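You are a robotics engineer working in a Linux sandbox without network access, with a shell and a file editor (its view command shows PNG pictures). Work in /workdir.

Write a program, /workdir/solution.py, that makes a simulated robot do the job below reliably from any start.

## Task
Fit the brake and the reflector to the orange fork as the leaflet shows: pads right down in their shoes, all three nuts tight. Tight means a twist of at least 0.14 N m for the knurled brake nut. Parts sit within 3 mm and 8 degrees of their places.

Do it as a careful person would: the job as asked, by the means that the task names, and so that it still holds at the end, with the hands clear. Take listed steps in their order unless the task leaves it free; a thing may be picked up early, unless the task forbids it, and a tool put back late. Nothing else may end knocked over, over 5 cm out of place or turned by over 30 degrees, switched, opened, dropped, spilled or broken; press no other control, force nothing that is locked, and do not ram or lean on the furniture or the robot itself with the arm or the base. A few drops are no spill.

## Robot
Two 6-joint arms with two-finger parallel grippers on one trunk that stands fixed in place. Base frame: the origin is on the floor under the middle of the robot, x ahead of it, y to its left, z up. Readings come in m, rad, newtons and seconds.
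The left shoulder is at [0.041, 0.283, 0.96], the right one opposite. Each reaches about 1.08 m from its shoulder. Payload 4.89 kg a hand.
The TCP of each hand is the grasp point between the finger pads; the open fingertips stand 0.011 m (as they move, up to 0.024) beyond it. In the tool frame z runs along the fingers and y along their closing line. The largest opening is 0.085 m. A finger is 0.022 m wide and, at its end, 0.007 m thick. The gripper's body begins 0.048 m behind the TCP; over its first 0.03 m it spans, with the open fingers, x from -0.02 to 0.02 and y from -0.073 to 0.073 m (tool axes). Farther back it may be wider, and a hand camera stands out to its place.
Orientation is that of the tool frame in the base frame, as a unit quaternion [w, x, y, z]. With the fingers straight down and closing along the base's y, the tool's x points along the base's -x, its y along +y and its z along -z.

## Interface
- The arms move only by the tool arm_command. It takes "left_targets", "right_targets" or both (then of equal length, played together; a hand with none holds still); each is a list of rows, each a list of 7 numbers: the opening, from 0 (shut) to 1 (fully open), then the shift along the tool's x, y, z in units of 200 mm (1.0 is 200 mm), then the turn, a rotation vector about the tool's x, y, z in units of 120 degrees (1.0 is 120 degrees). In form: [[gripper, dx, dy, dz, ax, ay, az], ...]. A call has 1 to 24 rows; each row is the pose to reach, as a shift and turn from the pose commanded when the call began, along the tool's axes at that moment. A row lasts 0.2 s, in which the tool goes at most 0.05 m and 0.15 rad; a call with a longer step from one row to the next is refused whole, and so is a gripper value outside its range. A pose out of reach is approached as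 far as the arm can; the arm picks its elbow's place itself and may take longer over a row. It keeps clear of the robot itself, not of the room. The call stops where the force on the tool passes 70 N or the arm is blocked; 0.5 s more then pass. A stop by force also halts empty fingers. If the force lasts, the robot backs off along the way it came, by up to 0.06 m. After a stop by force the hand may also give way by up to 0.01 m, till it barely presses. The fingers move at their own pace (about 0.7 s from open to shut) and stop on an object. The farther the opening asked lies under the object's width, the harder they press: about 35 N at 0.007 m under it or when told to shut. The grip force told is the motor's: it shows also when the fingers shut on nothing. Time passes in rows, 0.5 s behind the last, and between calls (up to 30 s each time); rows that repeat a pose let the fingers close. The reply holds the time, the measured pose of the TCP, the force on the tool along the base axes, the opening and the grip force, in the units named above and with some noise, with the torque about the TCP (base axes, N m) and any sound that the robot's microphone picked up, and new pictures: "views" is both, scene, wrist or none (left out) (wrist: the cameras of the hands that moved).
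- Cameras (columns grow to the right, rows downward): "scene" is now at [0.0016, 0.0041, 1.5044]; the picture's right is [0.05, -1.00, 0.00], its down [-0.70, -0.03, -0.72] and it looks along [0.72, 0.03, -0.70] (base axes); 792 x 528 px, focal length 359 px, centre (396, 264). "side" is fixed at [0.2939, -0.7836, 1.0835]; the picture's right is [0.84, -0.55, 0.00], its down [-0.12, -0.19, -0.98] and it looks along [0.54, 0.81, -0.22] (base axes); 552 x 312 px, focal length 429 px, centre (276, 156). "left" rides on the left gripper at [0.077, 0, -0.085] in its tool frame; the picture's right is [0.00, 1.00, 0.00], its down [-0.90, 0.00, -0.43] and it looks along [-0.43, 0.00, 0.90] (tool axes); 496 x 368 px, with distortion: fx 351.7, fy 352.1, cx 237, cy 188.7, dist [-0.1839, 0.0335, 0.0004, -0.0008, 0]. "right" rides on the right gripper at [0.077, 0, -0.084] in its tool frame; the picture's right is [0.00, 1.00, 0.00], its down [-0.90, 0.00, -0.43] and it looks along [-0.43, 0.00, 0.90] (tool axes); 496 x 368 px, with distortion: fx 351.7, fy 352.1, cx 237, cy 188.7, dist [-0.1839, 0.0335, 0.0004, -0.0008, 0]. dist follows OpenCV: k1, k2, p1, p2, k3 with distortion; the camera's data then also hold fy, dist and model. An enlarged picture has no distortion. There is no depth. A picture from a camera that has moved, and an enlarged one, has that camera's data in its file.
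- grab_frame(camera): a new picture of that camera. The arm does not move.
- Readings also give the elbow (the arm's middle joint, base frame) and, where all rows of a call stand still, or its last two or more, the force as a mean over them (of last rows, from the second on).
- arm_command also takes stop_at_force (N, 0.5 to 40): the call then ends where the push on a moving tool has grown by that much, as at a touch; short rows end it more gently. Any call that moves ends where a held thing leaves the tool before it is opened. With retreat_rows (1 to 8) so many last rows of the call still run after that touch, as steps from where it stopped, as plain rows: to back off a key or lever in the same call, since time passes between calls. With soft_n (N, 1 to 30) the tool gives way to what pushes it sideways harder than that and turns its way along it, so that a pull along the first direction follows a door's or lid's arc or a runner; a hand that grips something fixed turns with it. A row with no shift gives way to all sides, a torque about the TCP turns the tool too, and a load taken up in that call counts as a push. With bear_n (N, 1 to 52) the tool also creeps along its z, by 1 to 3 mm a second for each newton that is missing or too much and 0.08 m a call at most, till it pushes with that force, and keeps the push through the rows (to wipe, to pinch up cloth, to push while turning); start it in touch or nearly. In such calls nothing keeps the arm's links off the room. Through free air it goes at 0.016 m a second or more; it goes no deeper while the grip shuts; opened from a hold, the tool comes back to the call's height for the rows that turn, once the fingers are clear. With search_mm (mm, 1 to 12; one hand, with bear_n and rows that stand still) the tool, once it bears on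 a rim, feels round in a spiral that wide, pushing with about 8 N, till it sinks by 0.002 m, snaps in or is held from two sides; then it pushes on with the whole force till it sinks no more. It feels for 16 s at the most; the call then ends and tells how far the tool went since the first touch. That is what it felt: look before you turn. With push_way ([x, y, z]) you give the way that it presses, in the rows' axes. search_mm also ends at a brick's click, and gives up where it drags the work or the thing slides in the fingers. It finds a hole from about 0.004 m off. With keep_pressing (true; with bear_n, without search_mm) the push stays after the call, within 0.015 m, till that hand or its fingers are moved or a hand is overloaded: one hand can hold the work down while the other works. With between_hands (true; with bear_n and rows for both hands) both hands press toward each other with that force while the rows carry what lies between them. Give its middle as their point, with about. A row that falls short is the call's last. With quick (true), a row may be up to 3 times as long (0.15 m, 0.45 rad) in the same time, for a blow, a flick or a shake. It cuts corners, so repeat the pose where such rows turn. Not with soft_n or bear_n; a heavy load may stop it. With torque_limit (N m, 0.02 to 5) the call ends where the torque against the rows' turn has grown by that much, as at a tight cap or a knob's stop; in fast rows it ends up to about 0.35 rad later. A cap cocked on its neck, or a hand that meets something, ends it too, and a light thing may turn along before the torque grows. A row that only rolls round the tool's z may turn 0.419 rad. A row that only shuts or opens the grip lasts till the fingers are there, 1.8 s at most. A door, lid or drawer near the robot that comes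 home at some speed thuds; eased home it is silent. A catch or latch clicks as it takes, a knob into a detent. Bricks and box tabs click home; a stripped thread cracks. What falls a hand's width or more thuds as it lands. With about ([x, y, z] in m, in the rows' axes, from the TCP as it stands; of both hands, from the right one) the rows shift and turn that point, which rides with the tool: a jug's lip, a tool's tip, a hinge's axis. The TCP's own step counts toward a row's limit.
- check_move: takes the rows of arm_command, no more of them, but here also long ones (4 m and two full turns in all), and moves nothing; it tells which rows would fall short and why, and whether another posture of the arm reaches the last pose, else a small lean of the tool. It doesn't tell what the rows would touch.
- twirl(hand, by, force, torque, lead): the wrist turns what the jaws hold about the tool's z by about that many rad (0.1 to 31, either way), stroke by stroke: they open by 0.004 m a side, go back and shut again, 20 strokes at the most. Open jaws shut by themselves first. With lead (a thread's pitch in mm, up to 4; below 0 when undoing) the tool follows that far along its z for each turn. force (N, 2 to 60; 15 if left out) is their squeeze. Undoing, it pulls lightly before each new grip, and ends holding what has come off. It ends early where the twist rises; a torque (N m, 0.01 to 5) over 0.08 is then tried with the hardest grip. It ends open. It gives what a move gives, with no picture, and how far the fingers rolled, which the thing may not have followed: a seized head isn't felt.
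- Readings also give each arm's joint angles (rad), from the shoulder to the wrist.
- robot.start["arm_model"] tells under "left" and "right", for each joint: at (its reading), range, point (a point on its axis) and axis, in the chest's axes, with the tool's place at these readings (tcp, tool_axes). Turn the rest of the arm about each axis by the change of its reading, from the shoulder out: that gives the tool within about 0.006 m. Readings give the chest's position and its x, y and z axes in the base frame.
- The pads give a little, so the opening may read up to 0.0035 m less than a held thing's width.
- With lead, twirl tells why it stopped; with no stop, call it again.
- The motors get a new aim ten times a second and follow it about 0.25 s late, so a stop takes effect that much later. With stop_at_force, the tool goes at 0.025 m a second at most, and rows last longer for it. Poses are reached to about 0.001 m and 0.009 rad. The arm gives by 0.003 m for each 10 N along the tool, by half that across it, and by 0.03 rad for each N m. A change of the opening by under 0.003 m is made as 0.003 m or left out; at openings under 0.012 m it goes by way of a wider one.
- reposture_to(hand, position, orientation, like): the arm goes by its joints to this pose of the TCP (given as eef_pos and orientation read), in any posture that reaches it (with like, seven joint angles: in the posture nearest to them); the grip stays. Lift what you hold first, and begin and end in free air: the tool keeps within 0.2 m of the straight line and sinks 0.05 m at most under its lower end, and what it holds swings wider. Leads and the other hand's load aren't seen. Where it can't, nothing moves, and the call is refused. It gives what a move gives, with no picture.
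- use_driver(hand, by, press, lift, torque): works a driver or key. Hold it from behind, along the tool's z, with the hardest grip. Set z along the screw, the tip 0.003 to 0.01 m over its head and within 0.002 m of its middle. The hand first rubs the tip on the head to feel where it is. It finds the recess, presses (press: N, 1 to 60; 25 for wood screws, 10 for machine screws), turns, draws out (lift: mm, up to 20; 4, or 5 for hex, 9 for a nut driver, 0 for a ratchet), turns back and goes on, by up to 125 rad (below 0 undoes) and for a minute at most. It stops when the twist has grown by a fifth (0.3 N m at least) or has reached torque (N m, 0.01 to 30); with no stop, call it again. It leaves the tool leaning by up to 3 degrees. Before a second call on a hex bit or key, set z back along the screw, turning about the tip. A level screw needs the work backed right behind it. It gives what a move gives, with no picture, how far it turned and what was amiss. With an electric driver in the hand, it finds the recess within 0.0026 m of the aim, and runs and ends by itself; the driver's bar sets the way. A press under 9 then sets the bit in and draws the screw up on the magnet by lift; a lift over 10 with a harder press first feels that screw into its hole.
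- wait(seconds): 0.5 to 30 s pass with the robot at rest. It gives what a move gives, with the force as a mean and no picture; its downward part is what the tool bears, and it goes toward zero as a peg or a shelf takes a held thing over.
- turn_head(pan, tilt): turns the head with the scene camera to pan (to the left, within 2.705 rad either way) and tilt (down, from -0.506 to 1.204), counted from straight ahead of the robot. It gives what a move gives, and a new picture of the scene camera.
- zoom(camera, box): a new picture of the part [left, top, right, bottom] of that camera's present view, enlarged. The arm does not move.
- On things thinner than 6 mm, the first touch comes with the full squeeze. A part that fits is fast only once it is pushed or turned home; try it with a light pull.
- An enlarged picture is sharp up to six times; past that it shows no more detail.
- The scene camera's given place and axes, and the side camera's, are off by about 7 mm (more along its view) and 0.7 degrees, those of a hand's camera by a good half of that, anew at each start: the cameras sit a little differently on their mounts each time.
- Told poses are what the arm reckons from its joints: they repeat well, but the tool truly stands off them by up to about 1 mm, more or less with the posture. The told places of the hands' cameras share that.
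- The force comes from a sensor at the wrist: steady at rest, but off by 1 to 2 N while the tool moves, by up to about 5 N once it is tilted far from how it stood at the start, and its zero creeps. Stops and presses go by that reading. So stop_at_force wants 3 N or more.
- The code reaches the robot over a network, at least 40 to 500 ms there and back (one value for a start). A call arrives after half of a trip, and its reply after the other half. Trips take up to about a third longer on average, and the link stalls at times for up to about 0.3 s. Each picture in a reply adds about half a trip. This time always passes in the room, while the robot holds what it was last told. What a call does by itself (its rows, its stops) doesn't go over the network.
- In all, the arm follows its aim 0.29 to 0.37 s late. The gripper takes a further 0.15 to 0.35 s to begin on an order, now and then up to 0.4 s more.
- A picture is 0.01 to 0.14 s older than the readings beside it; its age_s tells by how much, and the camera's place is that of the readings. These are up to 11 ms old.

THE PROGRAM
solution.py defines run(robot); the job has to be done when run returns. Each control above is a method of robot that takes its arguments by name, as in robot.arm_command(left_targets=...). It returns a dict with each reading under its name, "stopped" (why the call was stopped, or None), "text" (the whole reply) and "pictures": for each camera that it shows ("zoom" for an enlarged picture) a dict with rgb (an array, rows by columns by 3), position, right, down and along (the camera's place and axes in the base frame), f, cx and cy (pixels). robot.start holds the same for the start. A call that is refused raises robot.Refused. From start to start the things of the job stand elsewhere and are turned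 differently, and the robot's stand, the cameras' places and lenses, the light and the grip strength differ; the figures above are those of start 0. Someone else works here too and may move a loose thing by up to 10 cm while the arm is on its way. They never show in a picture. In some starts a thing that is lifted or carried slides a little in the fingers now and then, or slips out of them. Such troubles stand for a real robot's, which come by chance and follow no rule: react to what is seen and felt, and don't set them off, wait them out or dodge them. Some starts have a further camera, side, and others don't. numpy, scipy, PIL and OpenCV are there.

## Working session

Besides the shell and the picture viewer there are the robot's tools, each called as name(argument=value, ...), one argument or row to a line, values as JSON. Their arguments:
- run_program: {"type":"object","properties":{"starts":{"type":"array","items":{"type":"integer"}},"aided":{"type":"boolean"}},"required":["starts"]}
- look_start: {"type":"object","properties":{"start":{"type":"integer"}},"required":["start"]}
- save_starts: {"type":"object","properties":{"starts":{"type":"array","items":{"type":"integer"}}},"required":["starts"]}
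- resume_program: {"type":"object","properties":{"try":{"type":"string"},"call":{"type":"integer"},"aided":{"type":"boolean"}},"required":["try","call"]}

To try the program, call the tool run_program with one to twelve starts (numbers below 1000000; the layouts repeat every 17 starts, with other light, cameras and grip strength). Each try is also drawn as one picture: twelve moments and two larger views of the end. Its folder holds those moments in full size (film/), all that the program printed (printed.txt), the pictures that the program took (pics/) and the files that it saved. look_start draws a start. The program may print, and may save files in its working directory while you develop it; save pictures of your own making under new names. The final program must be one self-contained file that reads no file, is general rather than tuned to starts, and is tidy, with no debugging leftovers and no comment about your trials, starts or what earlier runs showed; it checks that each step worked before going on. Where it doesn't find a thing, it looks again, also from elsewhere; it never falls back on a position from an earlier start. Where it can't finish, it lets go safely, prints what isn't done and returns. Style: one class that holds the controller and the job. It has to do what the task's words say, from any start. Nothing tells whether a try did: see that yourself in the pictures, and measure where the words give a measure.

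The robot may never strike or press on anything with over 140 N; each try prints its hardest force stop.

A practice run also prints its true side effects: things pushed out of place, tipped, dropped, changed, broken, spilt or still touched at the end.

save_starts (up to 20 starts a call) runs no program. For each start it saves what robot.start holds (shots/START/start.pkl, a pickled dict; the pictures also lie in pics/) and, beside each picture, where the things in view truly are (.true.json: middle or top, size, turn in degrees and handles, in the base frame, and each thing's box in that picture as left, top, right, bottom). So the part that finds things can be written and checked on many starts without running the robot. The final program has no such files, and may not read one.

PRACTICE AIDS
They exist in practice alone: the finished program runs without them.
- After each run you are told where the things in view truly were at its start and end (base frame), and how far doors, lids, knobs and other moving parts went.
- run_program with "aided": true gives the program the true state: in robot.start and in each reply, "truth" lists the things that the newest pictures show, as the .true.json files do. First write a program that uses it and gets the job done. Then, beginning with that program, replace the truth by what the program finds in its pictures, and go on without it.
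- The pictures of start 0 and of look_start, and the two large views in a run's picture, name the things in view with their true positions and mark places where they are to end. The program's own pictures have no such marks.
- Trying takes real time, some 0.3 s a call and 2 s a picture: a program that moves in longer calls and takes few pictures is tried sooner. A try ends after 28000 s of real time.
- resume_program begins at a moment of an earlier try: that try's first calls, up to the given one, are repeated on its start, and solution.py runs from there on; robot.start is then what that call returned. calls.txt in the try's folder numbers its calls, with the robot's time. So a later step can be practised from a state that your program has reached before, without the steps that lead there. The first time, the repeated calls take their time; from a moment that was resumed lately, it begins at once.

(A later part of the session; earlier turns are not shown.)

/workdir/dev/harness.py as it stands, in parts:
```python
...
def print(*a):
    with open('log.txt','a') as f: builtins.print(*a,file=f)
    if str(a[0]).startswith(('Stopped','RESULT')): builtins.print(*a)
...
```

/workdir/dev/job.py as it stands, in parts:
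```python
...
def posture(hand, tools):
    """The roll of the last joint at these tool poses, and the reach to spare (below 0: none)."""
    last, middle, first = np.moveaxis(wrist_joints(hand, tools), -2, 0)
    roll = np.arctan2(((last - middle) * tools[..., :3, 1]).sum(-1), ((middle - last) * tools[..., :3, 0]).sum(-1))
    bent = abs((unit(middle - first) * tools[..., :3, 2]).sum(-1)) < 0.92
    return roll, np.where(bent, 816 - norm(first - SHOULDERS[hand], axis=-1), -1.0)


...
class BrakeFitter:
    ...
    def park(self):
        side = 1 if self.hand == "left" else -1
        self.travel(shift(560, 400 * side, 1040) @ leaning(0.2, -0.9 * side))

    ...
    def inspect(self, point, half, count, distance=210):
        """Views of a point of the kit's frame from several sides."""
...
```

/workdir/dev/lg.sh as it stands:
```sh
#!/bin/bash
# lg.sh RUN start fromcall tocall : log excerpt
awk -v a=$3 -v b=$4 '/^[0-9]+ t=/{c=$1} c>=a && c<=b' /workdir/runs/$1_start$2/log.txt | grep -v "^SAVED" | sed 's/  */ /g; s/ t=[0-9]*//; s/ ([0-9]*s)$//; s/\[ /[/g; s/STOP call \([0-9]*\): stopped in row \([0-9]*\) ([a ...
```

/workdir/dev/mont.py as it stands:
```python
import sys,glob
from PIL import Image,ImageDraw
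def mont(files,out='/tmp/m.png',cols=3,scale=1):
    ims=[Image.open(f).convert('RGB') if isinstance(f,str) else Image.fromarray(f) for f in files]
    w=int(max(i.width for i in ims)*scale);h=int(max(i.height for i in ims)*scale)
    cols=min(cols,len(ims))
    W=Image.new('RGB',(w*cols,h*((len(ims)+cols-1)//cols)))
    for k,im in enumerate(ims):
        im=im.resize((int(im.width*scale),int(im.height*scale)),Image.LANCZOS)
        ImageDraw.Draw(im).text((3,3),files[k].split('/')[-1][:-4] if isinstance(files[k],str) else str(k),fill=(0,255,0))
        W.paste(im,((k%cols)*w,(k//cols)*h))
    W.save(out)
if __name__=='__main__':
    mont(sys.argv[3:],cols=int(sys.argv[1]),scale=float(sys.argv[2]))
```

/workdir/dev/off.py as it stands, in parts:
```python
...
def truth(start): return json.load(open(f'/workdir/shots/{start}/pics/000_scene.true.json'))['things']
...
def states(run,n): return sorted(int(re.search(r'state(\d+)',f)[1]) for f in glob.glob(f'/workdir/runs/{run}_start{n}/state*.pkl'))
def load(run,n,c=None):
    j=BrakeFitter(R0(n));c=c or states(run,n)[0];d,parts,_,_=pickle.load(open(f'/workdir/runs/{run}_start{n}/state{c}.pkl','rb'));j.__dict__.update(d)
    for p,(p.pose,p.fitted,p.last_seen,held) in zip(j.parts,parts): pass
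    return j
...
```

```bash
cd /workdir; dev/lg.sh 025 215 40 225 | grep -v " spot q=0.[012]" | cut -c1-150
```

```text
42 find_kit : gap 85.2 F [0.2 1. -1.5]
 fit003 spot q=0.44 [-2.3 -2. 4.9 8.9 -6.7 -13.8] err [-2.8 0.8 -4.3] dyaw -1 tilt 45/44
 fit004 spot q=0.60 [0.2 2.4 -1.1 0.4 6.1 -6. ] err [0.2 -0.4 0 ] dyaw 0 tilt 44/44
 fit006 spot q=0.60 [-7.8 -2.8 9.4 -2.3 -0.8 -2.7] err [0.3 -0.5 -0.2] dyaw 1 tilt 44/44
42 spot clamp arm: 3 found gap 85.2 F [0.2 1. -1.5]
 fit009 spot q=0.68 [1.3 -3.5 -0.3 2.9 -0.5 -1.1] err [2.2 -1.3 0.8] dyaw -0 tilt 55/55
 fit012 spot q=0.30 [3. -5.9 -0.3 -1.1 1.1 1.6] err [7.8 -1.2 13.7] dyaw -2 tilt 72/55
42 spot cradle arm: 1 found gap 85.2 F [0.2 1. -1.5]
42 survey : gap 85.2 F [0.2 1. -1.5]
42 route clamp arm: cost 0.85 right w18 seat fork g[30. -23. 3.] [lean 8 az 105 camz -0.1 spare 220][lean 38 az -0 camz 0.6 spare 24]
 fit015 come_to q=0.55 [-0.5 0.1 1.5 -0.1 -0.1 0.2] err [0.2 -0.8 1.5] dyaw 1 tilt 44/44
 fit016 come_to q=0.61 [-0.7 1.1 0 0 0 -0.5] err [-1. -1.5 1.4] dyaw 0 tilt 44/44
56 take clamp arm: gap 18.0 F [-0.1 0 0.8]
57 slide : False gap 18.0 F [0. -0.6 -0.6] h 14.9
 fit017 measure_load q=0.47 [0. 0.6 0.3 0.1 -2.9 -0.2] err [0 -1.4 1.7] dyaw -0 tilt 3/6
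 fit018 measure_load q=0.67 [0.1 0.4 1. 0.6 -6.2 -0.4] err [-0.4 -2. -0.1] dyaw -0 tilt 6/6
 fit019 measure_base q=0.60 [0 1.4 0.5 0 0 0 ] 
62 TROUBLE in line_up: the clamp arm has slid too far in the fingers
 fit020 find_kit q=0.59 [-7.4 0.2 0.2 0 0. -0.2] 
 fit021 find_kit q=0.59 [-0.1 -0.1 -0.2 0 0 -0.1] 
71 find_kit : gap 18.0 F [-1.4 -1.3 0 ]
 fit022 measure_load q=0.66 [0.2 0.4 0.3 -0.2 -2.6 0 ] err [-1.8 -2.2 1. ] dyaw 0 tilt 46/47
 fit023 measure_load q=0.68 [0.2 0.3 0.5 -0.5 -2.9 0.1] err [-1.9 -2.3 0.9] dyaw 0 tilt 46/47
82 line_up : gap 18.0 F [-0.3 -0.8 -0.5]
 STOP 83 r10 force
83 slide : True gap 18.0 F [-0.2 -0.8 1.2] h -1.1
83 insert : True gap 18.0 F [-0.2 -0.8 1.2] h -1.1
 fit024 check_seat q=0.68 [0.4 -0.3 -1.1 -0.5 0.4 -0.1] err [-0.7 -2.1 1. ] dyaw -0 tilt 44/44
89 check_seat clamp arm: off [0.1 1.4 -0.7 0 -0.4 -0.5] gap 70.1 F [-0.3 -0.1 0.5]
89 recover : gap 70.1 F [-0.3 -0.1 0.5]
89 route clamp arm: cost 0.70 right w18 seat fork g[30. -23. 3.] [lean 7 az 108 camz -0.1 spare 219][lean 38 az -0 camz 0.6 spare 23]
 fit025 come_to q=0.54 [1. -1.5 0.9 0.7 -0.2 0.1] err [0.6 -1.1 1.8] dyaw 0 tilt 44/44
 fit026 come_to q=0.58 [-0.8 1.4 0 0 0 -0.4] err [-0.9 -2. 1.7] dyaw -0 tilt 44/44
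104 take clamp arm: gap 18.0 F [-0.3 -0.5 0.9]
105 slide : False gap 18.0 F [-0.3 0 -0.2] h 15.0
 STOP 106 r5 held
106 TROUBLE in line_up: the clamp arm is not where it should be
 fit027 find_kit q=0.60 [-8.6 2.2 0.2 0 0. 0.3] 
 fit028 find_kit q=0.60 [0.1 -0.3 0 0 0 -0.1] 
116 find_kit : gap 85.2 F [-1.6 -1. 1.4]
116 recover : gap 85.2 F [-1.6 -1. 1.4]
 fit031 spot q=0.60 [1.1 1.7 1.4 1.5 -10.1 -12.5] err [-0.3 -0.5 0.5] dyaw 0 tilt 44/44
 fit032 spot q=0.41 [1. -0.7 7.8 2.4 -2.4 -7.6] err [-0.9 -1. -9.4] dyaw 0 tilt 47/44
 fit035 spot q=0.60 [3.3 -0.8 3.2 6.2 11.6 5.2] err [-0.3 -0.5 0.5] dyaw 0 tilt 44/44
122 spot clamp arm: 2 found gap 85.2 F [-1.1 0.6 1.9]
 fit037 confirm q=0.55 [-0.3 -0.1 -1. 0.5 0.5 0.2] err [-0.2 -0.9 -0.4] dyaw 0 tilt 45/44
130 confirm clamp arm: True gap 85.2 F [-0.1 -0.4 0.3]
130 search clamp arm: gap 85.2 F [-0.1 -0.4 0.3]
130 route clamp arm: cost 0.71 right w18 seat fork g[30. -23. 3.] [lean 8 az 108 camz -0.1 spare 227][lean 38 az -0 camz 0.6 spare 23]
 fit038 come_to q=0.49 [-0.3 -0.5 -0.1 0.7 0.4 0 ] err [0.2 -1.2 0.4] dyaw 0 tilt 45/44
 fit039 come_to q=0.26 [0.8 0.3 0 0 0. 0.1] err [0 -0.4 0.4] dyaw 0 tilt 45/44
142 take clamp arm: gap 18.0 F [-0.5 -0.1 0.9]
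143 slide : False gap 18.0 F [-0.3 0.3 -0.6] h 15.1
 fit040 measure_load q=0.57 [-2.6 0.7 0.5 0 -1. -0.2] err [0.6 -1.8 1. ] dyaw -0 tilt 1/2
 fit041 measure_load q=0.61 [-2.5 0.5 1.3 1. -1.5 -0.4] err [0.1 -1.7 -0.2] dyaw 0 tilt 2/2
 fit042 measure_base q=0.60 [-0.8 0 0.9 0 0 0 ] 
151 line_up : gap 18.0 F [-1. -1.9 -0.5]
 STOP 154 r5 force
154 slide : True gap 18.0 F [-0.8 -1.8 -0.9] h 15.0
158 bear_down : True gap 18.0 F [-1.1 -1.9 -0.1]
 STOP 159 r19 force
159 slide : True gap 18.0 F [-0.8 -1.3 0.2] h 1.0
159 insert : True gap 18.0 F [-0.8 -1.3 0.2] h 1.0
 fit043 measure_base q=0.52 [0.2 0.4 -1.4 0 0 0 ] 
 fit044 check_seat q=0.74 [-0.1 -0.1 0.1 2.8 -0.5 0.6] err [0. -1.6 -0.1] dyaw 0 tilt 3/3
165 check_seat clamp arm: off [-0.2 -0.4 1.7 0.5 2.8 0.6] gap 70.3 F [-0.9 -1.8 0.1]
165 put_on clamp arm: gap 70.3 F [-0.9 -1.8 0.1]
165 route cradle arm: cost 0.51 left w18 seat board g[30. 19. 6.] [lean 29 az 74 camz 0.5 spare 169][lean 27 az 180 camz 0.5 spare 54]
 fit045 come_to q=0.64 [-1. -1.7 -0.1 -0.4 0.2 0.2] err [1.9 -1.2 0.8] dyaw 0 tilt 55/55
 fit046 come_to q=0.68 [0.4 0.3 0 0 0 -0.1] err [1.5 -0.8 0.8] dyaw -0 tilt 55/55
182 take cradle arm: gap 18.0 F [-0.9 0.6 1.1]
183 slide : False gap 18.0 F [-0.2 -1.1 -0.8] h 15.1
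 STOP 184 r9 held
184 TROUBLE in line_up: the cradle arm is not where it should be
 fit047 find_kit q=0.57 [-6.7 3.1 0.7 0 0 0.1] 
 fit048 find_kit q=0.59 [0.2 0.1 -1. 0 0 0.2] 
193 find_kit : gap 85.2 F [-0.4 2. -1.4]
193 recover : gap 85.2 F [-0.4 2. -1.4]
 fit051 spot q=0.68 [0.9 -0.2 0.2 -3.9 -4.8 -0.1] err [-0.1 -1.4 0.1] dyaw 0 tilt 179/179
 fit052 spot q=0.34 [-0.3 2.9 -0.5 -1.7 1.6 -1.5] err [-15.6 -8. -13.9] dyaw -4 tilt 114/179
 fit054 spot q=0.31 [1.2 0.6 -1.2 -4.5 -2. 0.6] err [-10.3 -17.2 -24.7] dyaw -6 tilt 90/179
 fit055 spot q=0.38 [4.4 -4. -3.8 -4.2 -8.4 4.4] err [-3.9 -1.3 -6.7] dyaw -2 tilt 161/179
199 spot cradle arm: 1 found gap 85.2 F [-0.5 0.7 -1.5]
 fit057 confirm q=0.62 [0.3 0.1 0.1 -0.1 0.1 0 ] err [-0.2 -1.2 0.2] dyaw -0 tilt 179/179
207 confirm cradle arm: True gap 85.2 F [-0.9 0.6 -1.6]
207 search cradle arm: gap 85.2 F [-0.9 0.6 -1.6]
207 TROUBLE in route: the cradle arm can't be gripped where it lies
 fit058 find_kit q=0.57 [-6. 4.2 0.6 0 0. -0.2] 
 fit059 find_kit q=0.57 [0.2 0 -1. 0 0 0.2] 
215 find_kit : gap 85.2 F [0.3 2. -2.2]
215 recover : gap 85.2 F [0.3 2. -2.2]
 fit060 spot q=0.63 [0 0.1 -1.7 -0.1 0.4 -0.1] err [-0.2 -1.2 0.1] dyaw 0 tilt 179/179
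 fit062 spot q=0.63 [0.9 0 1. -0.8 0.3 -0.1] err [-0.2 -1.2 0.1] dyaw 0 tilt 179/179
 fit063 spot q=0.33 [4.3 1.5 -0.1 4.2 1.6 -0.5] err [-14. -6.8 -10.5] dyaw -8 tilt 112/179
 fit065 spot q=0.32 [0.6 -2.2 -2.7 8.2 0.5 2.8] err [-11.1 -4.5 -27.2] dyaw -9 tilt 58/179
 fit066 spot q=0.37 [6.6 -0.4 -0.3 4.1 -5.7 3.2] err [-3.1 -1. -8.8] dyaw 3 tilt 169/179
 fit067 spot q=0.37 [3. 4. 4.6 -4.7 5.8 -3.4] err [-1. -1.7 10.2] dyaw 0 tilt 177/179
221 spot cradle arm: 3 found gap 85.2 F [-1. 0.5 -0.8]
 fit068 confirm q=0.61 [0.2 -0.1 -0.1 -0.1 -0.7 -0.1] err [-0.2 -1.2 -0.1] dyaw 0 tilt 179/179
```

```bash
cd /workdir; python3 - <<'E'
import json
for t in json.load(open('shots/6/pics/000_scene.true.json'))['things']:
    if 'board' in t['name'] or 'jig' in t['name'] or 'bench' in t['name'] or 'table' in t['name']: print({k:v for k,v in t.items() if k!='box'})
E
f(){ echo "=== $1"; dev/lg.sh 025 $1 $2 $3 | grep -v " spot q=0.[012]" | grep -v find_kit | cut -c1-140; }; f 35 80 135; f 53 490 545; f 71 370 480
```

```text
=== 35
92 take cradle arm: gap 23.1 F [-4.7 -4. 7.4]
93 slide : False gap 22.8 F [-3.5 -3.5 2.3] h 13.7
 STOP 94 r4 held
94 TROUBLE in line_up: the cradle arm is not where it should be
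104 recover : gap 85.1 F [0. 4.5 -0.2]
 fit028 spot q=0.53 [0.8 -2. -0.9 2.7 -2.8 3. ] err [-0.8 -0.5 0.1] dyaw 0 tilt 54/55
 fit029 spot q=0.39 [6.2 2.1 -0.1 7.3 1.5 -3.4] err [-2.2 -0.4 -8.8] dyaw 1 tilt 54/55
 fit031 spot q=0.39 [2.2 -7.8 0.6 -9.4 4. -3.6] err [-0.6 -1.5 8.6] dyaw 1 tilt 61/55
 fit032 spot q=0.40 [-3. 1.9 -1.1 -11.5 -0.9 -9.5] err [-2.7 -1.2 -2.3] dyaw 2 tilt 65/55
110 spot cradle arm: 2 found gap 85.1 F [0.3 4.3 -0.3]
 fit034 confirm q=0.60 [0. -0.2 0.6 -0.4 0.3 -0.1] err [-0.6 -0.5 0.8] dyaw 0 tilt 55/55
118 confirm cradle arm: True gap 85.1 F [-1.1 -0.5 0.8]
118 search cradle arm: gap 85.1 F [-1.1 -0.5 0.8]
118 route cradle arm: cost 4.16 left w18 seat fork g[30. 26. 8.] [lean 55 az -174 camz 0.8 spare 28][lean 0 az 71 camz 0.0 spare 22]
 fit035 come_to q=0.60 [0.2 -0.1 -0.4 -0.2 0 0.1] err [-0.4 -0.3 -1.3] dyaw 0 tilt 55/55
 fit036 come_to q=0.62 [0.3 0 0. 0 0 -0.1] err [-0.4 0 -1.3] dyaw 0 tilt 55/55
128 take cradle arm: gap 18.2 F [-1.2 0.3 4.6]
129 slide : False gap 18.2 F [-1.1 0.2 3.9] h 15.1
 fit037 measure_load q=0.57 [0.8 0.6 -0.1 -0.3 0.4 -0.6] err [0.5 -0.1 -0.9] dyaw 1 tilt 0/0
 fit038 measure_load q=0.58 [0.8 0.6 -0.3 -0.3 0.4 -0.5] err [0.4 0 -0.9] dyaw 1 tilt 0/0
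 fit039 measure_base q=0.64 [-0.3 -0.3 0.2 0 0. 0 ] 
=== 53
491 check_seat booster: off [0. 0 1. 0 -0.3 -0.8] gap 70.0 F [0.5 0.3 1.8]
491 put_on booster: gap 70.0 F [0.5 0.3 1.8]
491 route nut: cost 0.27 left w18 seat fork g[0 0 9.] [lean 23 az 82 camz 0.4 spare 89][lean 22 az -23 camz 0.4 spare 45]
 fit099 come_to q=0.80 [-0.3 -0.3 0.3 0 0 0. ] err [0 0.1 -0.4] tilt 0/0
 fit100 come_to q=0.84 [-0.2 -0.4 0 0 0 0 ] err [0.4 -0.1 -0.4] tilt 0/0
503 take nut: gap 17.7 F [-0.4 -0.4 0 ]
504 slide : False gap 17.7 F [0. 0 -0.8] h 22.4
 STOP 505 r10 held
 SOUND call 505: None
505 TROUBLE in line_up: the nut is not where it should be
514 recover : gap 85.2 F [-0.9 1.8 2.5]
 fit105 spot q=0.62 [0.2 0.2 -0.1 -0.3 0.2 0.1] err [0.2 0.5 -0.3] tilt 0/0
 fit106 spot q=0.30 [0.7 0.2 -1.8 -7.4 0.1 0 ] err [-0.9 0 4.4] tilt 86/0
 fit107 spot q=0.31 [-0.8 0.1 -2.3 -0.7 3. -0.1] err [-1.8 -0.1 3.3] tilt 84/0
 fit109 spot q=0.38 [2.1 -0.3 -3.8 3.8 1.9 -0.1] err [0.6 -2.6 2.8] tilt 53/0
 fit110 spot q=0.50 [0.6 0.6 -4.8 6.6 0.9 0 ] err [-2.8 0 0.7] tilt 35/0
520 spot nut: 2 found gap 85.2 F [0.8 -0.1 1.4]
 fit112 confirm q=0.46 [-0.3 -0.2 0 -4.1 0.4 0.8] err [-2.7 -0.3 0.6] tilt 31/0
526 confirm nut: True gap 85.2 F [-1.2 1.8 2.6]
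526 search nut: gap 85.2 F [-1.2 1.8 2.6]
526 route nut: cost 0.37 left w18 seat fork g[0 3. 12.] [lean 12 az -1 camz 0.1 spare 149][lean 37 az -45 camz 0.6 spare 81]
 fit113 come_to q=0.50 [-0.1 0.1 -2. 0 0.1 1. ] err [-2.8 -0.4 1.8] tilt 31/0
 fit114 come_to q=0.47 [0. 0 0 0 0. 0.] err [-2.8 -0.4 1.8] tilt 31/0
536 take nut: gap 18.4 F [0.3 0.2 2. ]
537 slide : False gap 18.4 F [-0.3 -0.4 0 ] h 14.8
 fit115 measure_load q=0.45 [1.9 -0.1 0 0. 0.1 0.1] err [-1.3 -1. 0.2] tilt 0/31
 fit116 measure_load q=0.54 [-0.5 0 0 -0.3 22.4 3.3] err [-0.9 -0.4 -0.7] tilt 23/31
 fit117 measure_base q=0.61 [0. -0.3 0.4 0 0 0. ] 
544 line_up : gap 18.4 F [-0.3 0.7 1.8]
 STOP 545 r8 force
545 slide : True gap 18.4 F [-1.1 1.1 2.5] h 10.4
=== 71
370 check_seat sleeve: off [0.1 -0.3 0.3 -0.3 0.9 0 ] gap 70.4 F [-0.1 -0.9 -0.2]
370 put_on sleeve: gap 70.4 F [-0.1 -0.9 -0.2]
370 route booster: cost 1.81 left w18.5 seat fork g[34. -50. 11.] [lean 37 az -90 camz 0.6 spare 82][lean 37 az -90 camz 0.6 spare 65]
 fit076 come_to q=0.70 [-0.9 -0.4 0.2 -0.6 0.2 0 ] err [0.2 0.1 0.2] dyaw -0 tilt 1/0
 fit077 come_to q=0.78 [0 -0.3 0 0 0 -0.2] err [0.4 0.1 0.1] dyaw -0 tilt 1/0
382 take booster: gap 18.2 F [1.5 -0.1 2.2]
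383 slide : False gap 18.2 F [1. -0.3 0.6] h 15.0
 STOP 384 r5 held
384 TROUBLE in line_up: the booster is not where it should be
392 recover : gap 84.8 F [0.1 -1.3 1.2]
 fit081 spot q=0.69 [0.6 0.1 2.4 -1.1 -0.4 -0.2] err [-0.3 0.3 -0.6] dyaw -0 tilt 0/0
 fit082 spot q=0.39 [0.2 3.1 2.1 0.6 -6.3 3.1] err [-3.1 -5.1 1.1] dyaw -39 tilt 4/0
 fit083 spot q=0.43 [0.9 -5.4 0.8 13.7 1.6 0.1] err [-0.3 3.6 -0.9] dyaw 20 tilt 1/0
 fit085 spot q=0.36 [-0.4 3. 2.2 0.8 0.4 1.1] err [-6.2 -6.9 2.4] dyaw -63 tilt 5/0
 fit086 spot q=0.31 [0.9 0.8 -0.7 3.5 2.4 -4.9] err [-12.4 -7.4 -2.2] dyaw -100 tilt 2/0
398 spot booster: 3 found gap 84.8 F [0.6 0.1 0.3]
 fit087 confirm q=0.67 [0.2 0.1 0.2 -0.5 0.4 0.3] err [-0.3 0.5 -0.4] dyaw 0 tilt 1/0
406 confirm booster: True gap 84.8 F [0.2 -0.5 1.2]
406 search booster: gap 84.8 F [0.2 -0.5 1.2]
406 route booster: cost 1.87 left w18.5 seat fork g[34. -50. 11.] [lean 38 az -99 camz 0.6 spare 53][lean 37 az -90 camz 0.6 spare 65]
 fit088 come_to q=0.68 [-0.4 -0.3 0.2 0.2 -0.1 -0.2] err [0 0.1 -0.2] dyaw -0 tilt 1/0
 fit089 come_to q=0.73 [-0.2 -0.2 0 0 0. -0.4] err [0.1 0 -0.2] dyaw -0 tilt 1/0
416 take booster: gap 18.9 F [-6.2 -0.3 3.6]
417 slide : False gap 18.9 F [1.1 0.1 0.8] h 15.7
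 STOP 418 r4 held
418 TROUBLE in line_up: the booster is not where it should be
426 recover : gap 85.1 F [-0.2 -1.7 1.2]
 fit093 spot q=0.73 [1.7 -0.7 2.3 -0.2 -1. -1.8] err [-0.4 -0.5 -0.7] dyaw -1 tilt 0/0
 fit095 spot q=0.35 [1.7 -2.3 -0.4 -3. 3.2 -1.9] err [1.3 3.7 -9.5] dyaw 17 tilt 18/0
 fit096 spot q=0.43 [0.2 3.9 2.2 -0.9 -5.2 7.4] err [-1.6 -3.6 -0.2] dyaw -20 tilt 1/0
 fit097 spot q=0.37 [-2.3 3.7 -0.6 -7.4 0.2 3. ] err [-14.3 -6.4 -0.6] dyaw -107 tilt 1/0
 fit098 spot q=0.36 [-2. -3.4 2.8 3.5 -1.8 -0.5] err [-1.2 6.1 -2.1] dyaw 41 tilt 2/0
432 spot booster: 3 found gap 85.1 F [0.8 0.2 0.6]
 fit099 confirm q=0.65 [0.2 0.2 0.6 -0.4 0.3 0.3] err [-0.5 -0.4 -0.1] dyaw -0 tilt 1/0
440 confirm booster: True gap 85.1 F [0.2 -0.7 1. ]
440 search booster: gap 85.1 F [0.2 -0.7 1. ]
440 route booster: cost 2.12 left w18.5 seat fork g[35. -50. 14.] [lean 31 az -104 camz 0.5 spare 57][lean 30 az -90 camz 0.5 spare 53]
 fit100 come_to q=0.66 [0 -0.2 0 0. 0 -0.1] err [-0.3 -0.4 -0.1] dyaw -1 tilt 1/0
 fit101 come_to q=0.70 [-0.1 -0.2 0 0. 0 -0.5] err [-0.2 -0.4 -0.1] dyaw -1 tilt 1/0
450 take booster: gap 17.9 F [0.9 0.3 2. ]
451 slide : False gap 17.6 F [0.9 -0.2 0.4] h 14.6
 STOP 452 r6 held
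452 TROUBLE in line_up: the booster is not where it should be
460 recover : gap 85.1 F [-0.3 -2.1 1. ]
 fit105 spot q=0.75 [0.7 -1.8 3.9 6.4 4.6 -0.8] err [-0.5 -0.3 -0.7] dyaw -0 tilt 14/15
 fit106 spot q=0.43 [1. 1.1 3.9 3.2 8.3 1.8] err [-2.8 -4. -1.2] dyaw -26 tilt 12/15
 fit110 spot q=0.37 [-0.2 2.8 -1.3 -1.6 2. 2.6] err [-11.6 -6.5 -3.4] dyaw -80 tilt 13/15
466 spot booster: 2 found gap 85.1 F [0.8 -0.3 0.2]
 fit111 confirm q=0.73 [-0.1 0 -0.1 -0.2 -0.3 -0.2] err [-0.6 -0.4 -0.9] dyaw -1 tilt 14/15
474 confirm booster: True gap 85.1 F [0.3 -0.4 1.1]
474 search booster: gap 85.1 F [0.3 -0.4 1.1]
474 route booster: cost 1.48 left w18.5 seat fork g[34. -50. 11.] [lean 25 az -124 camz 0.4 spare 37][lean 37 az -90 camz 0.6 spare 64]
 fit112 come_to q=0.71 [0.2 -0.3 1. -0.4 0.4 0.4] err [-0.3 -0.2 -0.7] dyaw -0 tilt 14/15
 fit113 come_to q=0.76 [-0.1 -0.3 0 0 0 -0.3] err [0 -0.3 -0.7] dyaw -1 tilt 14/15
```

```bash
cd /workdir; f(){ echo "=== $1"; dev/lg.sh 025 $1 $2 $3 | grep -v " spot q=0.[0123]" | grep -v find_kit | cut -c1-140; }; f 33 78 135; f 197 85 145; f 125 628 790 | head -70; f 53 545 580
```

```text
=== 33
89 take cradle arm: gap 17.9 F [-0.1 0.1 1.2]
90 slide : False gap 17.9 F [-0.4 0.2 -1.3] h 14.8
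 fit024 measure_load q=0.55 [-0.3 -0.3 0.2 0 -0.2 0.2] err [-0.1 1. -0.3] dyaw -0 tilt 0/1
 fit025 measure_load q=0.56 [-0.3 -0.4 0.5 0.3 -0.3 0.2] err [-0.1 1.1 -0.5] dyaw -0 tilt 1/1
 fit026 measure_base q=0.68 [-0.3 -1.7 0.1 0 0 0. ] 
98 line_up : gap 17.9 F [-0.3 -0.2 -0.6]
 STOP 100 r3 force
100 slide : True gap 17.9 F [0.1 -0.5 0.5] h -1.7
100 insert : True gap 17.9 F [0.1 -0.5 0.5] h -1.7
 fit027 measure_base q=0.49 [0.1 0.1 -0.1 0 0 0 ] 
 fit028 check_seat q=0.22 [0.9 1. -1.1 -0.3 1.4 0 ] err [2.7 -6.8 0 ] dyaw -13 tilt 1/8
 fit029 check_seat q=0.23 [1.6 0.9 -4.2 -1. 1.7 1.2] err [3. -5.9 1. ] dyaw -12 tilt 2/8
 fit030 check_seat q=0.19 [1.1 0.3 -5.4 -1. 1.6 -0.1] err [3.6 -6.6 3.8] dyaw -13 tilt 2/8
106 TROUBLE in check_seat: the cradle arm is not where it should be
115 recover : gap 85.1 F [3.8 -0.4 1.8]
 fit033 spot q=0.64 [-1.7 7.2 -1.5 -8.2 -1.4 12.9] err [0.5 0.6 -0.1] dyaw -0 tilt 8/8
 fit034 spot q=0.64 [-1.7 7.2 -1.5 -8.2 -1.4 12.9] err [0.5 0.6 -0.1] dyaw -0 tilt 8/8
 fit035 spot q=0.66 [-0.5 -2.1 -4.6 -12.1 -0.4 0.5] err [0.1 1. -0.5] dyaw 0 tilt 8/8
 fit036 spot q=0.65 [4.6 -4.8 9.7 -4.3 6.4 2.2] err [0.3 1. -0.5] dyaw 0 tilt 8/8
121 spot cradle arm: 4 found gap 85.1 F [-1.3 0.5 0.6]
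 fit041 confirm q=0.65 [0.3 0.2 0.1 0 0.3 -0.1] err [-0.2 1.1 -0.4] dyaw 0 tilt 8/8
129 confirm cradle arm: True gap 85.1 F [-0.2 0.6 0.3]
129 search cradle arm: gap 85.1 F [-0.2 0.6 0.3]
129 route cradle arm: cost 0.96 left w23 seat fork g[5. 0 12.] [lean 16 az -105 camz 0.2 spare 143][lean 15 az -90 camz 0.3 spare 64]
 fit042 come_to q=0.67 [0.4 -0.2 -1.6 1. -1.8 -0.3] err [-0.2 1.9 -2.1] dyaw -0 tilt 6/8
 fit043 come_to q=0.67 [0 0.1 0 0 0 0. ] err [-0.2 1.9 -2.1] dyaw -0 tilt 6/8
=== 197
86 check_seat clamp arm: off [-0.2 -0.1 1.6 1.4 2.3 0.3] gap 70.4 F [0.6 0.1 1.1]
86 put_on clamp arm: gap 70.4 F [0.6 0.1 1.1]
86 route cradle arm: cost 0.99 left w18 seat board g[30. 23. 9.] [lean 9 az -104 camz 0.0 spare 183][lean 2 az -120 camz 0.0 spare 286]
 fit022 come_to q=0.64 [0.4 0.6 -1.2 0.2 0.1 -0.1] err [-0.2 -0.7 0.6] dyaw 0 tilt 55/55
 fit023 come_to q=0.55 [0. -0.1 0 0 0 0 ] err [-0.1 -0.7 0.6] dyaw 0 tilt 55/55
99 take cradle arm: gap 17.9 F [-0.8 -0.4 0.8]
100 slide : False gap 17.9 F [-0.4 0.1 -0.9] h 15.0
 fit024 measure_load q=0.66 [-0.2 -0.4 0.3 -0.4 -0.5 0.3] err [0.9 0.3 0.9] dyaw 0 tilt 54/54
 fit025 measure_load q=0.68 [-0.1 -0.4 0.4 -0.5 -0.9 0.3] err [0.7 0.4 0.7] dyaw 0 tilt 54/54
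108 line_up : gap 17.9 F [0.2 0.1 -0.4]
 STOP 109 r11 force
109 slide : True gap 17.9 F [0.1 0 0.8] h -0.3
109 insert : True gap 17.9 F [0.1 0 0.8] h -0.3
 fit026 check_seat q=0.37 [-1. 0.4 -2.3 -2.4 -3.1 3.6] err [1.5 0.5 2.4] dyaw 4 tilt 56/56
 fit027 check_seat q=0.35 [-2.3 0.4 -4.5 -1.8 -2.7 3.8] err [1.4 -0.9 4.2] dyaw 4 tilt 55/56
115 TROUBLE in check_seat: the cradle arm is not where it should be
123 recover : gap 85.1 F [-3.3 -0.8 1.2]
 fit030 spot q=0.62 [3.5 -1.1 -1.9 1. 8.2 -11.1] err [0.5 -0.8 0 ] dyaw 1 tilt 57/56
 fit031 spot q=0.62 [0.1 -2.8 -0.4 4.9 0.1 -2.5] err [0.5 -0.7 0 ] dyaw 1 tilt 57/56
 fit032 spot q=0.41 [4.5 -1. 2.7 -6.5 5.7 -3.7] err [-0.4 -1.9 -8. ] dyaw 1 tilt 56/56
129 spot cradle arm: 2 found gap 85.1 F [-3.1 -0.7 1.3]
 fit037 confirm q=0.69 [0.3 0.2 0.2 0.9 -0.4 0.2] err [0.3 -0.4 0 ] dyaw 0 tilt 56/56
137 confirm cradle arm: True gap 85.1 F [0.3 0.4 0.2]
137 search cradle arm: gap 85.1 F [0.3 0.4 0.2]
137 route cradle arm: cost 2.95 left w18 seat fork g[30. 24. 12.] [lean 56 az -110 camz 0.8 spare 196][lean 0 az 128 camz -0.0 spare 43]
 fit038 come_to q=0.65 [-0.1 0.1 0.3 -0.3 0.1 -0.1] err [0.2 -0.5 0.4] dyaw 0 tilt 56/56
 fit039 come_to q=0.67 [0.2 -0.2 0 0 0. -0.1] err [0.4 -0.3 0.3] dyaw 0 tilt 56/56
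=== 125
633 check_seat nut: off [-0.2 -0.1 0.4 -0.3 -0.1 0.1] gap 70.4 F [0.4 -0.9 -2. ]
633 screw nut: True gap 70.4 F [0.4 -0.9 -2. ]
633 put_on nut: gap 70.4 F [0.4 -0.9 -2. ]
633 route nut: cost 0.27 left w18 seat fork g[0 0 9.] [lean 23 az 82 camz 0.4 spare 30][lean 23 az 52 camz 0.4 spare 31]
 fit088 come_to q=0.71 [0.7 0 -0.7 0 0.1 0 ] err [-0.7 0.1 -1.9] tilt 0/0
 fit089 come_to q=0.84 [0.1 0 0. 0 0. 0 ] err [-0.7 0.2 -1.9] tilt 0/0
645 take nut: gap 17.7 F [0.3 0.3 -0.1]
646 slide : False gap 17.7 F [1.4 0.5 -0.3] h 21.2
 fit090 measure_load q=0.80 [-0.3 0.5 0 0 0 0 ] err [-0.5 0.8 -2.4] tilt 0/0
 fit091 measure_base q=0.61 [1.3 0.5 1. 0 0 0. ] 
656 line_up : gap 17.7 F [1.4 0.5 -0.7]
 STOP 657 r11 force
657 slide : True gap 17.7 F [1.4 0 -0.3] h 5.4
665 catch_thread : False gap 17.7 F [0.7 0.1 -1.7]
665 insert : False gap 17.7 F [0.7 0.1 -1.7] h 15.7
666 slide : False gap 17.7 F [1.1 -0.2 -1.6] h 18.8
 fit092 measure_load q=0.63 [3.2 -0.2 0 0. -0.1 -0.1] err [0.2 0.3 -3. ] tilt 0/6
 fit093 measure_load q=0.81 [3.6 -0.3 -0.2 0 -11.3 0.1] err [0.5 0.1 -2.7] tilt 11/6
 fit094 measure_base q=0.59 [0 0 0.7 0 0 0. ] 
678 line_up : gap 17.7 F [1.7 0.4 -0.8]
679 slide : False gap 17.7 F [1.9 0.4 -0.4] h 5.0
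687 catch_thread : False gap 17.7 F [1.5 -0.2 -2.1]
687 insert : False gap 17.7 F [1.5 -0.2 -2.1] h 14.9
688 slide : False gap 17.7 F [1.5 -0.1 -2.5] h 17.9
 fit095 measure_load q=0.80 [-0.4 0.2 -0.1 0 -0.1 0.2] err [0 0.4 -3.2] tilt 0/5
 fit096 measure_base q=0.62 [-0.1 -0.3 0.1 0 0 0. ] 
697 line_up : gap 17.7 F [1.6 0.7 -0.7]
698 slide : False gap 17.7 F [1.7 0.5 -0.3] h 5.1
706 catch_thread : False gap 17.3 F [1.7 -0.3 -2.2]
706 insert : False gap 17.3 F [1.7 -0.3 -2.2] h 15.0
707 slide : False gap 17.3 F [1.6 -0.3 -1.9] h 18.1
 fit097 measure_load q=0.80 [-0.2 0.1 -0.1 0 0 0 ] err [-0.9 1.3 -2.2] tilt 0/1
 fit098 measure_base q=0.62 [0. -0.1 -0.1 0 0 0. ] 
714 line_up : gap 17.3 F [1.7 0.2 -0.5]
715 slide : False gap 17.3 F [1.7 0.1 -0.7] h 4.8
723 catch_thread : False gap 17.3 F [1.8 -0.5 -2.1]
723 insert : False gap 17.3 F [1.8 -0.5 -2.1] h 14.8
724 slide : False gap 17.3 F [1.6 -0.4 -1.9] h 18.0
 fit099 measure_load q=0.76 [0.7 -0.1 -0.1 0 0.1 -0.1] err [-0.7 1.1 -3.3] tilt 0/1
 fit100 measure_base q=0.67 [0.1 0.3 -0.4 0 0 0. ] 
731 line_up : gap 17.3 F [1.6 -0.1 -0.9]
732 slide : False gap 17.3 F [1.6 0.1 -0.7] h 4.7
740 catch_thread : False gap 17.3 F [1.6 -0.4 -1.7]
740 insert : False gap 17.3 F [1.6 -0.4 -1.7] h 15.1
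741 slide : False gap 17.3 F [1.5 -0.3 -1.8] h 18.2
 fit101 measure_load q=0.79 [-0.3 -0.4 -0.1 0 0 -0.2] err [-1. 0.8 -2.5] tilt 0/1
 fit102 measure_base q=0.68 [0.1 0 0.1 0 0 0 ] 
749 line_up : gap 17.3 F [1.2 0.3 -0.8]
750 slide : False gap 17.3 F [1.7 0.1 -0.8] h 5.2
758 catch_thread : False gap 17.3 F [1.4 -0.5 -2. ]
758 insert : False gap 17.3 F [1.4 -0.5 -2. ] h 14.9
 fit105 measure_load q=0.80 [-0.1 -0.1 -0.1 0 -0.1 -0.1] err [-1. 0.3 -2.5] tilt 0/1
 fit106 measure_base q=0.53 [0.9 2.6 0.4 0 0. 0 ] 
776 line_up : gap 17.3 F [1.4 0.7 -0.4]
778 slide : False gap 17.3 F [1.5 1.3 6.4] h -1.9
778 insert : True gap 17.3 F [1.5 1.3 6.4] h -1.9
 fit107 measure_base q=0.41 [-0.5 -1.3 -0.1 0 0 0 ] 
 fit108 check_seat q=0.82 [0.7 0.7 0.4 -0.3 0.3 0 ] err [-0.9 0.9 -0.5] tilt 0/0
784 check_seat nut: off [-0.6 -0.8 0.4 0.3 -0.2 0 ] gap 70.0 F [1.5 0.2 -0.3]
784 recover : gap 70.0 F [1.5 0.2 -0.3]
784 route nut: cost 0.27 left w18 seat fork g[0 0 9.] [lean 23 az -142 camz 0.4 spare 34][lean 23 az 52 camz 0.4 spare 31]
 fit109 come_to q=0.74 [-1.2 -1.2 -1. 0 -0.1 0 ] err [0.3 -0.3 -1.4] tilt 0/0
 fit110 come_to q=0.81 [-0.3 0.1 0 0 0 0 ] err [0.3 -0.5 -1.4] tilt 0/0
=== 53
545 slide : True gap 18.4 F [-1.1 1.1 2.5] h 10.4
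552 bear_down : False gap 18.0 F [-1.7 0.8 8.8]
560 catch_thread : False gap 18.0 F [0.1 0.6 1. ]
560 insert : False gap 18.0 F [0.1 0.6 1. ] h 15.9
561 slide : False gap 18.0 F [0.5 0 1.6] h 18.9
 fit118 measure_load q=0.51 [0. 0.1 0 0 0 0 ] err [-0.9 -1. -0.1] tilt 0/23
 fit119 measure_load q=0.73 [-2.1 0.1 0.1 -0.1 22. -0.1] err [-0.4 -0.5 -0.3] tilt 22/23
 fit120 measure_base q=0.63 [-0.2 0.2 0.8 0 0 0 ] 
568 line_up : gap 18.0 F [0.1 -0.6 1. ]
 STOP 569 r10 force
569 slide : True gap 17.2 F [0.4 -0.6 1.7] h 4.6
572 catch_thread : True gap 17.7 F [8.9 -3.8 -3.1]
572 insert : True gap 17.7 F [8.9 -3.8 -3.1] h 4.6
 fit121 measure_base q=0.61 [0.6 -0.6 -0.1 0 0 0 ] 
 fit122 check_seat q=0.75 [-0.6 0.6 5.2 0.1 0.1 0 ] err [-0.3 0.1 0 ] tilt 0/0
578 check_seat nut: off [-0.6 -0.6 5.2 -0.1 0.1 0 ] gap 70.4 F [0.6 0.1 1.3]
578 plan_strokes nut: left swing 40 lean 24 az -20 camz -0.4 spare 49 gap 70.4 F [0.6 0.1 1.3]
 fit123 measure_base q=0.68 [-0.4 0 -1.5 0 0. 0 ] 
 fit124 reach_nut q=0.71 [0.4 -0.2 1.4 0 0. 0 ] err [-0.1 0.1 -0.1] tilt 0/0
```

```bash
cd /workdir/dev; python3 - <<'E'
from off import *
for t in truth(6):
    if any(k in t['name'] for k in ('board','jig','bench','table')): print({k:v for k,v in t.items() if k!='box'})
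for n in (89,33):
    j=load('025',n,states('025',n)[-1]);print(n,j.hand)
    P=[]
    j.follow=lambda poses,**o:(P.append(poses),j.aim.__setitem__(j.hand,poses[-1]) if len(poses) else 0)
    j.take_bearings=lambda t:0;j.look=lambda *a:0;j.gap=lambda h:85
    j.park()
    for x in (20,135): j.inspect(np.array([x,0,80]),60,1,260)
    j.park()
    for ps in P[-1:]:
        ps=np.array(ps);r,s=posture(j.hand,ps);print(len(ps));print(np.round(r,2));print(np.round(s));print(np.round(ps[::4,:3,3]))
E
tail -8 ../runs/025_start89/calls.txt;  ls ../shots/6/pics; cat ../shots/6/pics/000_side.true.json | head -c 600
```

```text
89 right
30
[2.71 2.72 2.72 2.72 2.73 2.73 2.74 2.74 2.7  2.65 2.61 2.56 2.51 2.46 2.42 2.37 2.31 2.26 2.2  2.13 2.07 2.   1.92 1.92 1.92 1.92 1.92 1.92 1.92 1.92]
[ 43.  42.  38.  33.  25.  15.   4. -10.   4.   4.   4.   3.   4.  16.  32.  48.  62.  76.  88. 100. 110. 120. 128. 162. 196. 228. 260. 291. 320. 347.]
[[ 899.  -39. 1059.]
 [ 839.  -39. 1209.]
 [ 780.  -63. 1321.]
 [ 790. -159. 1321.]
 [ 702. -256. 1321.]
 [ 607. -352. 1321.]
 [ 560. -400. 1241.]
 [ 560. -400. 1080.]]
33 right
31
[2.77 2.77 2.78 2.78 2.79 2.79 2.8  2.8  2.77 2.72 2.67 2.62 2.57 2.53 2.48 2.43 2.38 2.32 2.27 2.2  2.14 2.07 2.   1.92 1.92 1.92 1.92 1.92 1.92 1.92 1.92]
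[ 26.  25.  21.  16.   8.  -1. -13. -26.  -6.   4.   2.   2.   4.   4.  21.  37.  51.  65.  78.  90. 101. 111. 119. 127. 161. 195. 228. 260. 290. 320. 347.]
[[ 897.   10. 1060.]
 [ 837.   10. 1210.]
 [ 770.  -16. 1322.]
 [ 778. -118. 1322.]
 [ 714. -221. 1322.]
 [ 626. -323. 1322.]
 [ 560. -400. 1282.]
 [ 560. -400. 1121.]]
1023 2090.2 s zoom
1024 2090.4 s grab_frame
1025 2090.6 s grab_frame
1026 2093.5 s arm_command
1027 2093.7 s zoom
1028 2093.9 s grab_frame
1029 2094.1 s grab_frame
1030 2096.8 s arm_command
000_left.json
000_left.png
000_left.true.json
000_right.json
000_right.png
000_right.true.json
000_scene.json
000_scene.png
000_scene.true.json
000_side.json
000_side.png
000_side.true.json
{"time_s": 0.0, "things": [{"name": "cradle brake arm", "centre": [0.797, 0.383, 0.767], "size": [0.12, 0.04, 0.052], "yaw": -147.0, "tilt": 7, "foot_top_z": [0.739, 0.796], "box": [199, 134, 225, 149]}, {"name": "clamp brake arm", "centre": [0.81, -0.311, 0.745], "size": [0.114, 0.04, 0.055], "yaw": 36.0, "tilt": 54, "foot_top_z": [0.711, 0.78], "box": [348, 236, 392, 279]}, {"name": "brake pad", "centre": [0.76, 0.23, 0.769], "size": [0.012, 0.008, 0.06], "yaw": -90.0, "tilt": 0, "foot_top_z": [0.739, 0.799], "box": [217, 152, 222, 169]}, {"name": "boss washer", "centre": [0.75, 0.13, 0.752]
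```

```bash
cd /workdir; grep -h -A0 -o '{"name": "brake board"[^}]*}\|{"name": "fork jig"[^}]*}' shots/*/pics/*.true.json | head -3; python3 dev/mont.py 3 0.67 shots/{0,4,16,11,7,9}/pics/000_scene.png
```

```text
{"name": "brake board", "centre": [0.81, 0.065, 0.759], "size": [0.84, 0.32, 0.059], "yaw": -90.0, "tilt": 0, "foot_top_z": [0.73, 0.789], "box": [-41, 166, 450, 345]}
{"name": "fork jig", "centre": [0.885, 0.062, 0.793], "size": [0.505, 0.136, 0.109], "yaw": -90.0, "tilt": 0, "foot_top_z": [0.739, 0.848], "box": [-38, 271, 310, 400]}
--
```

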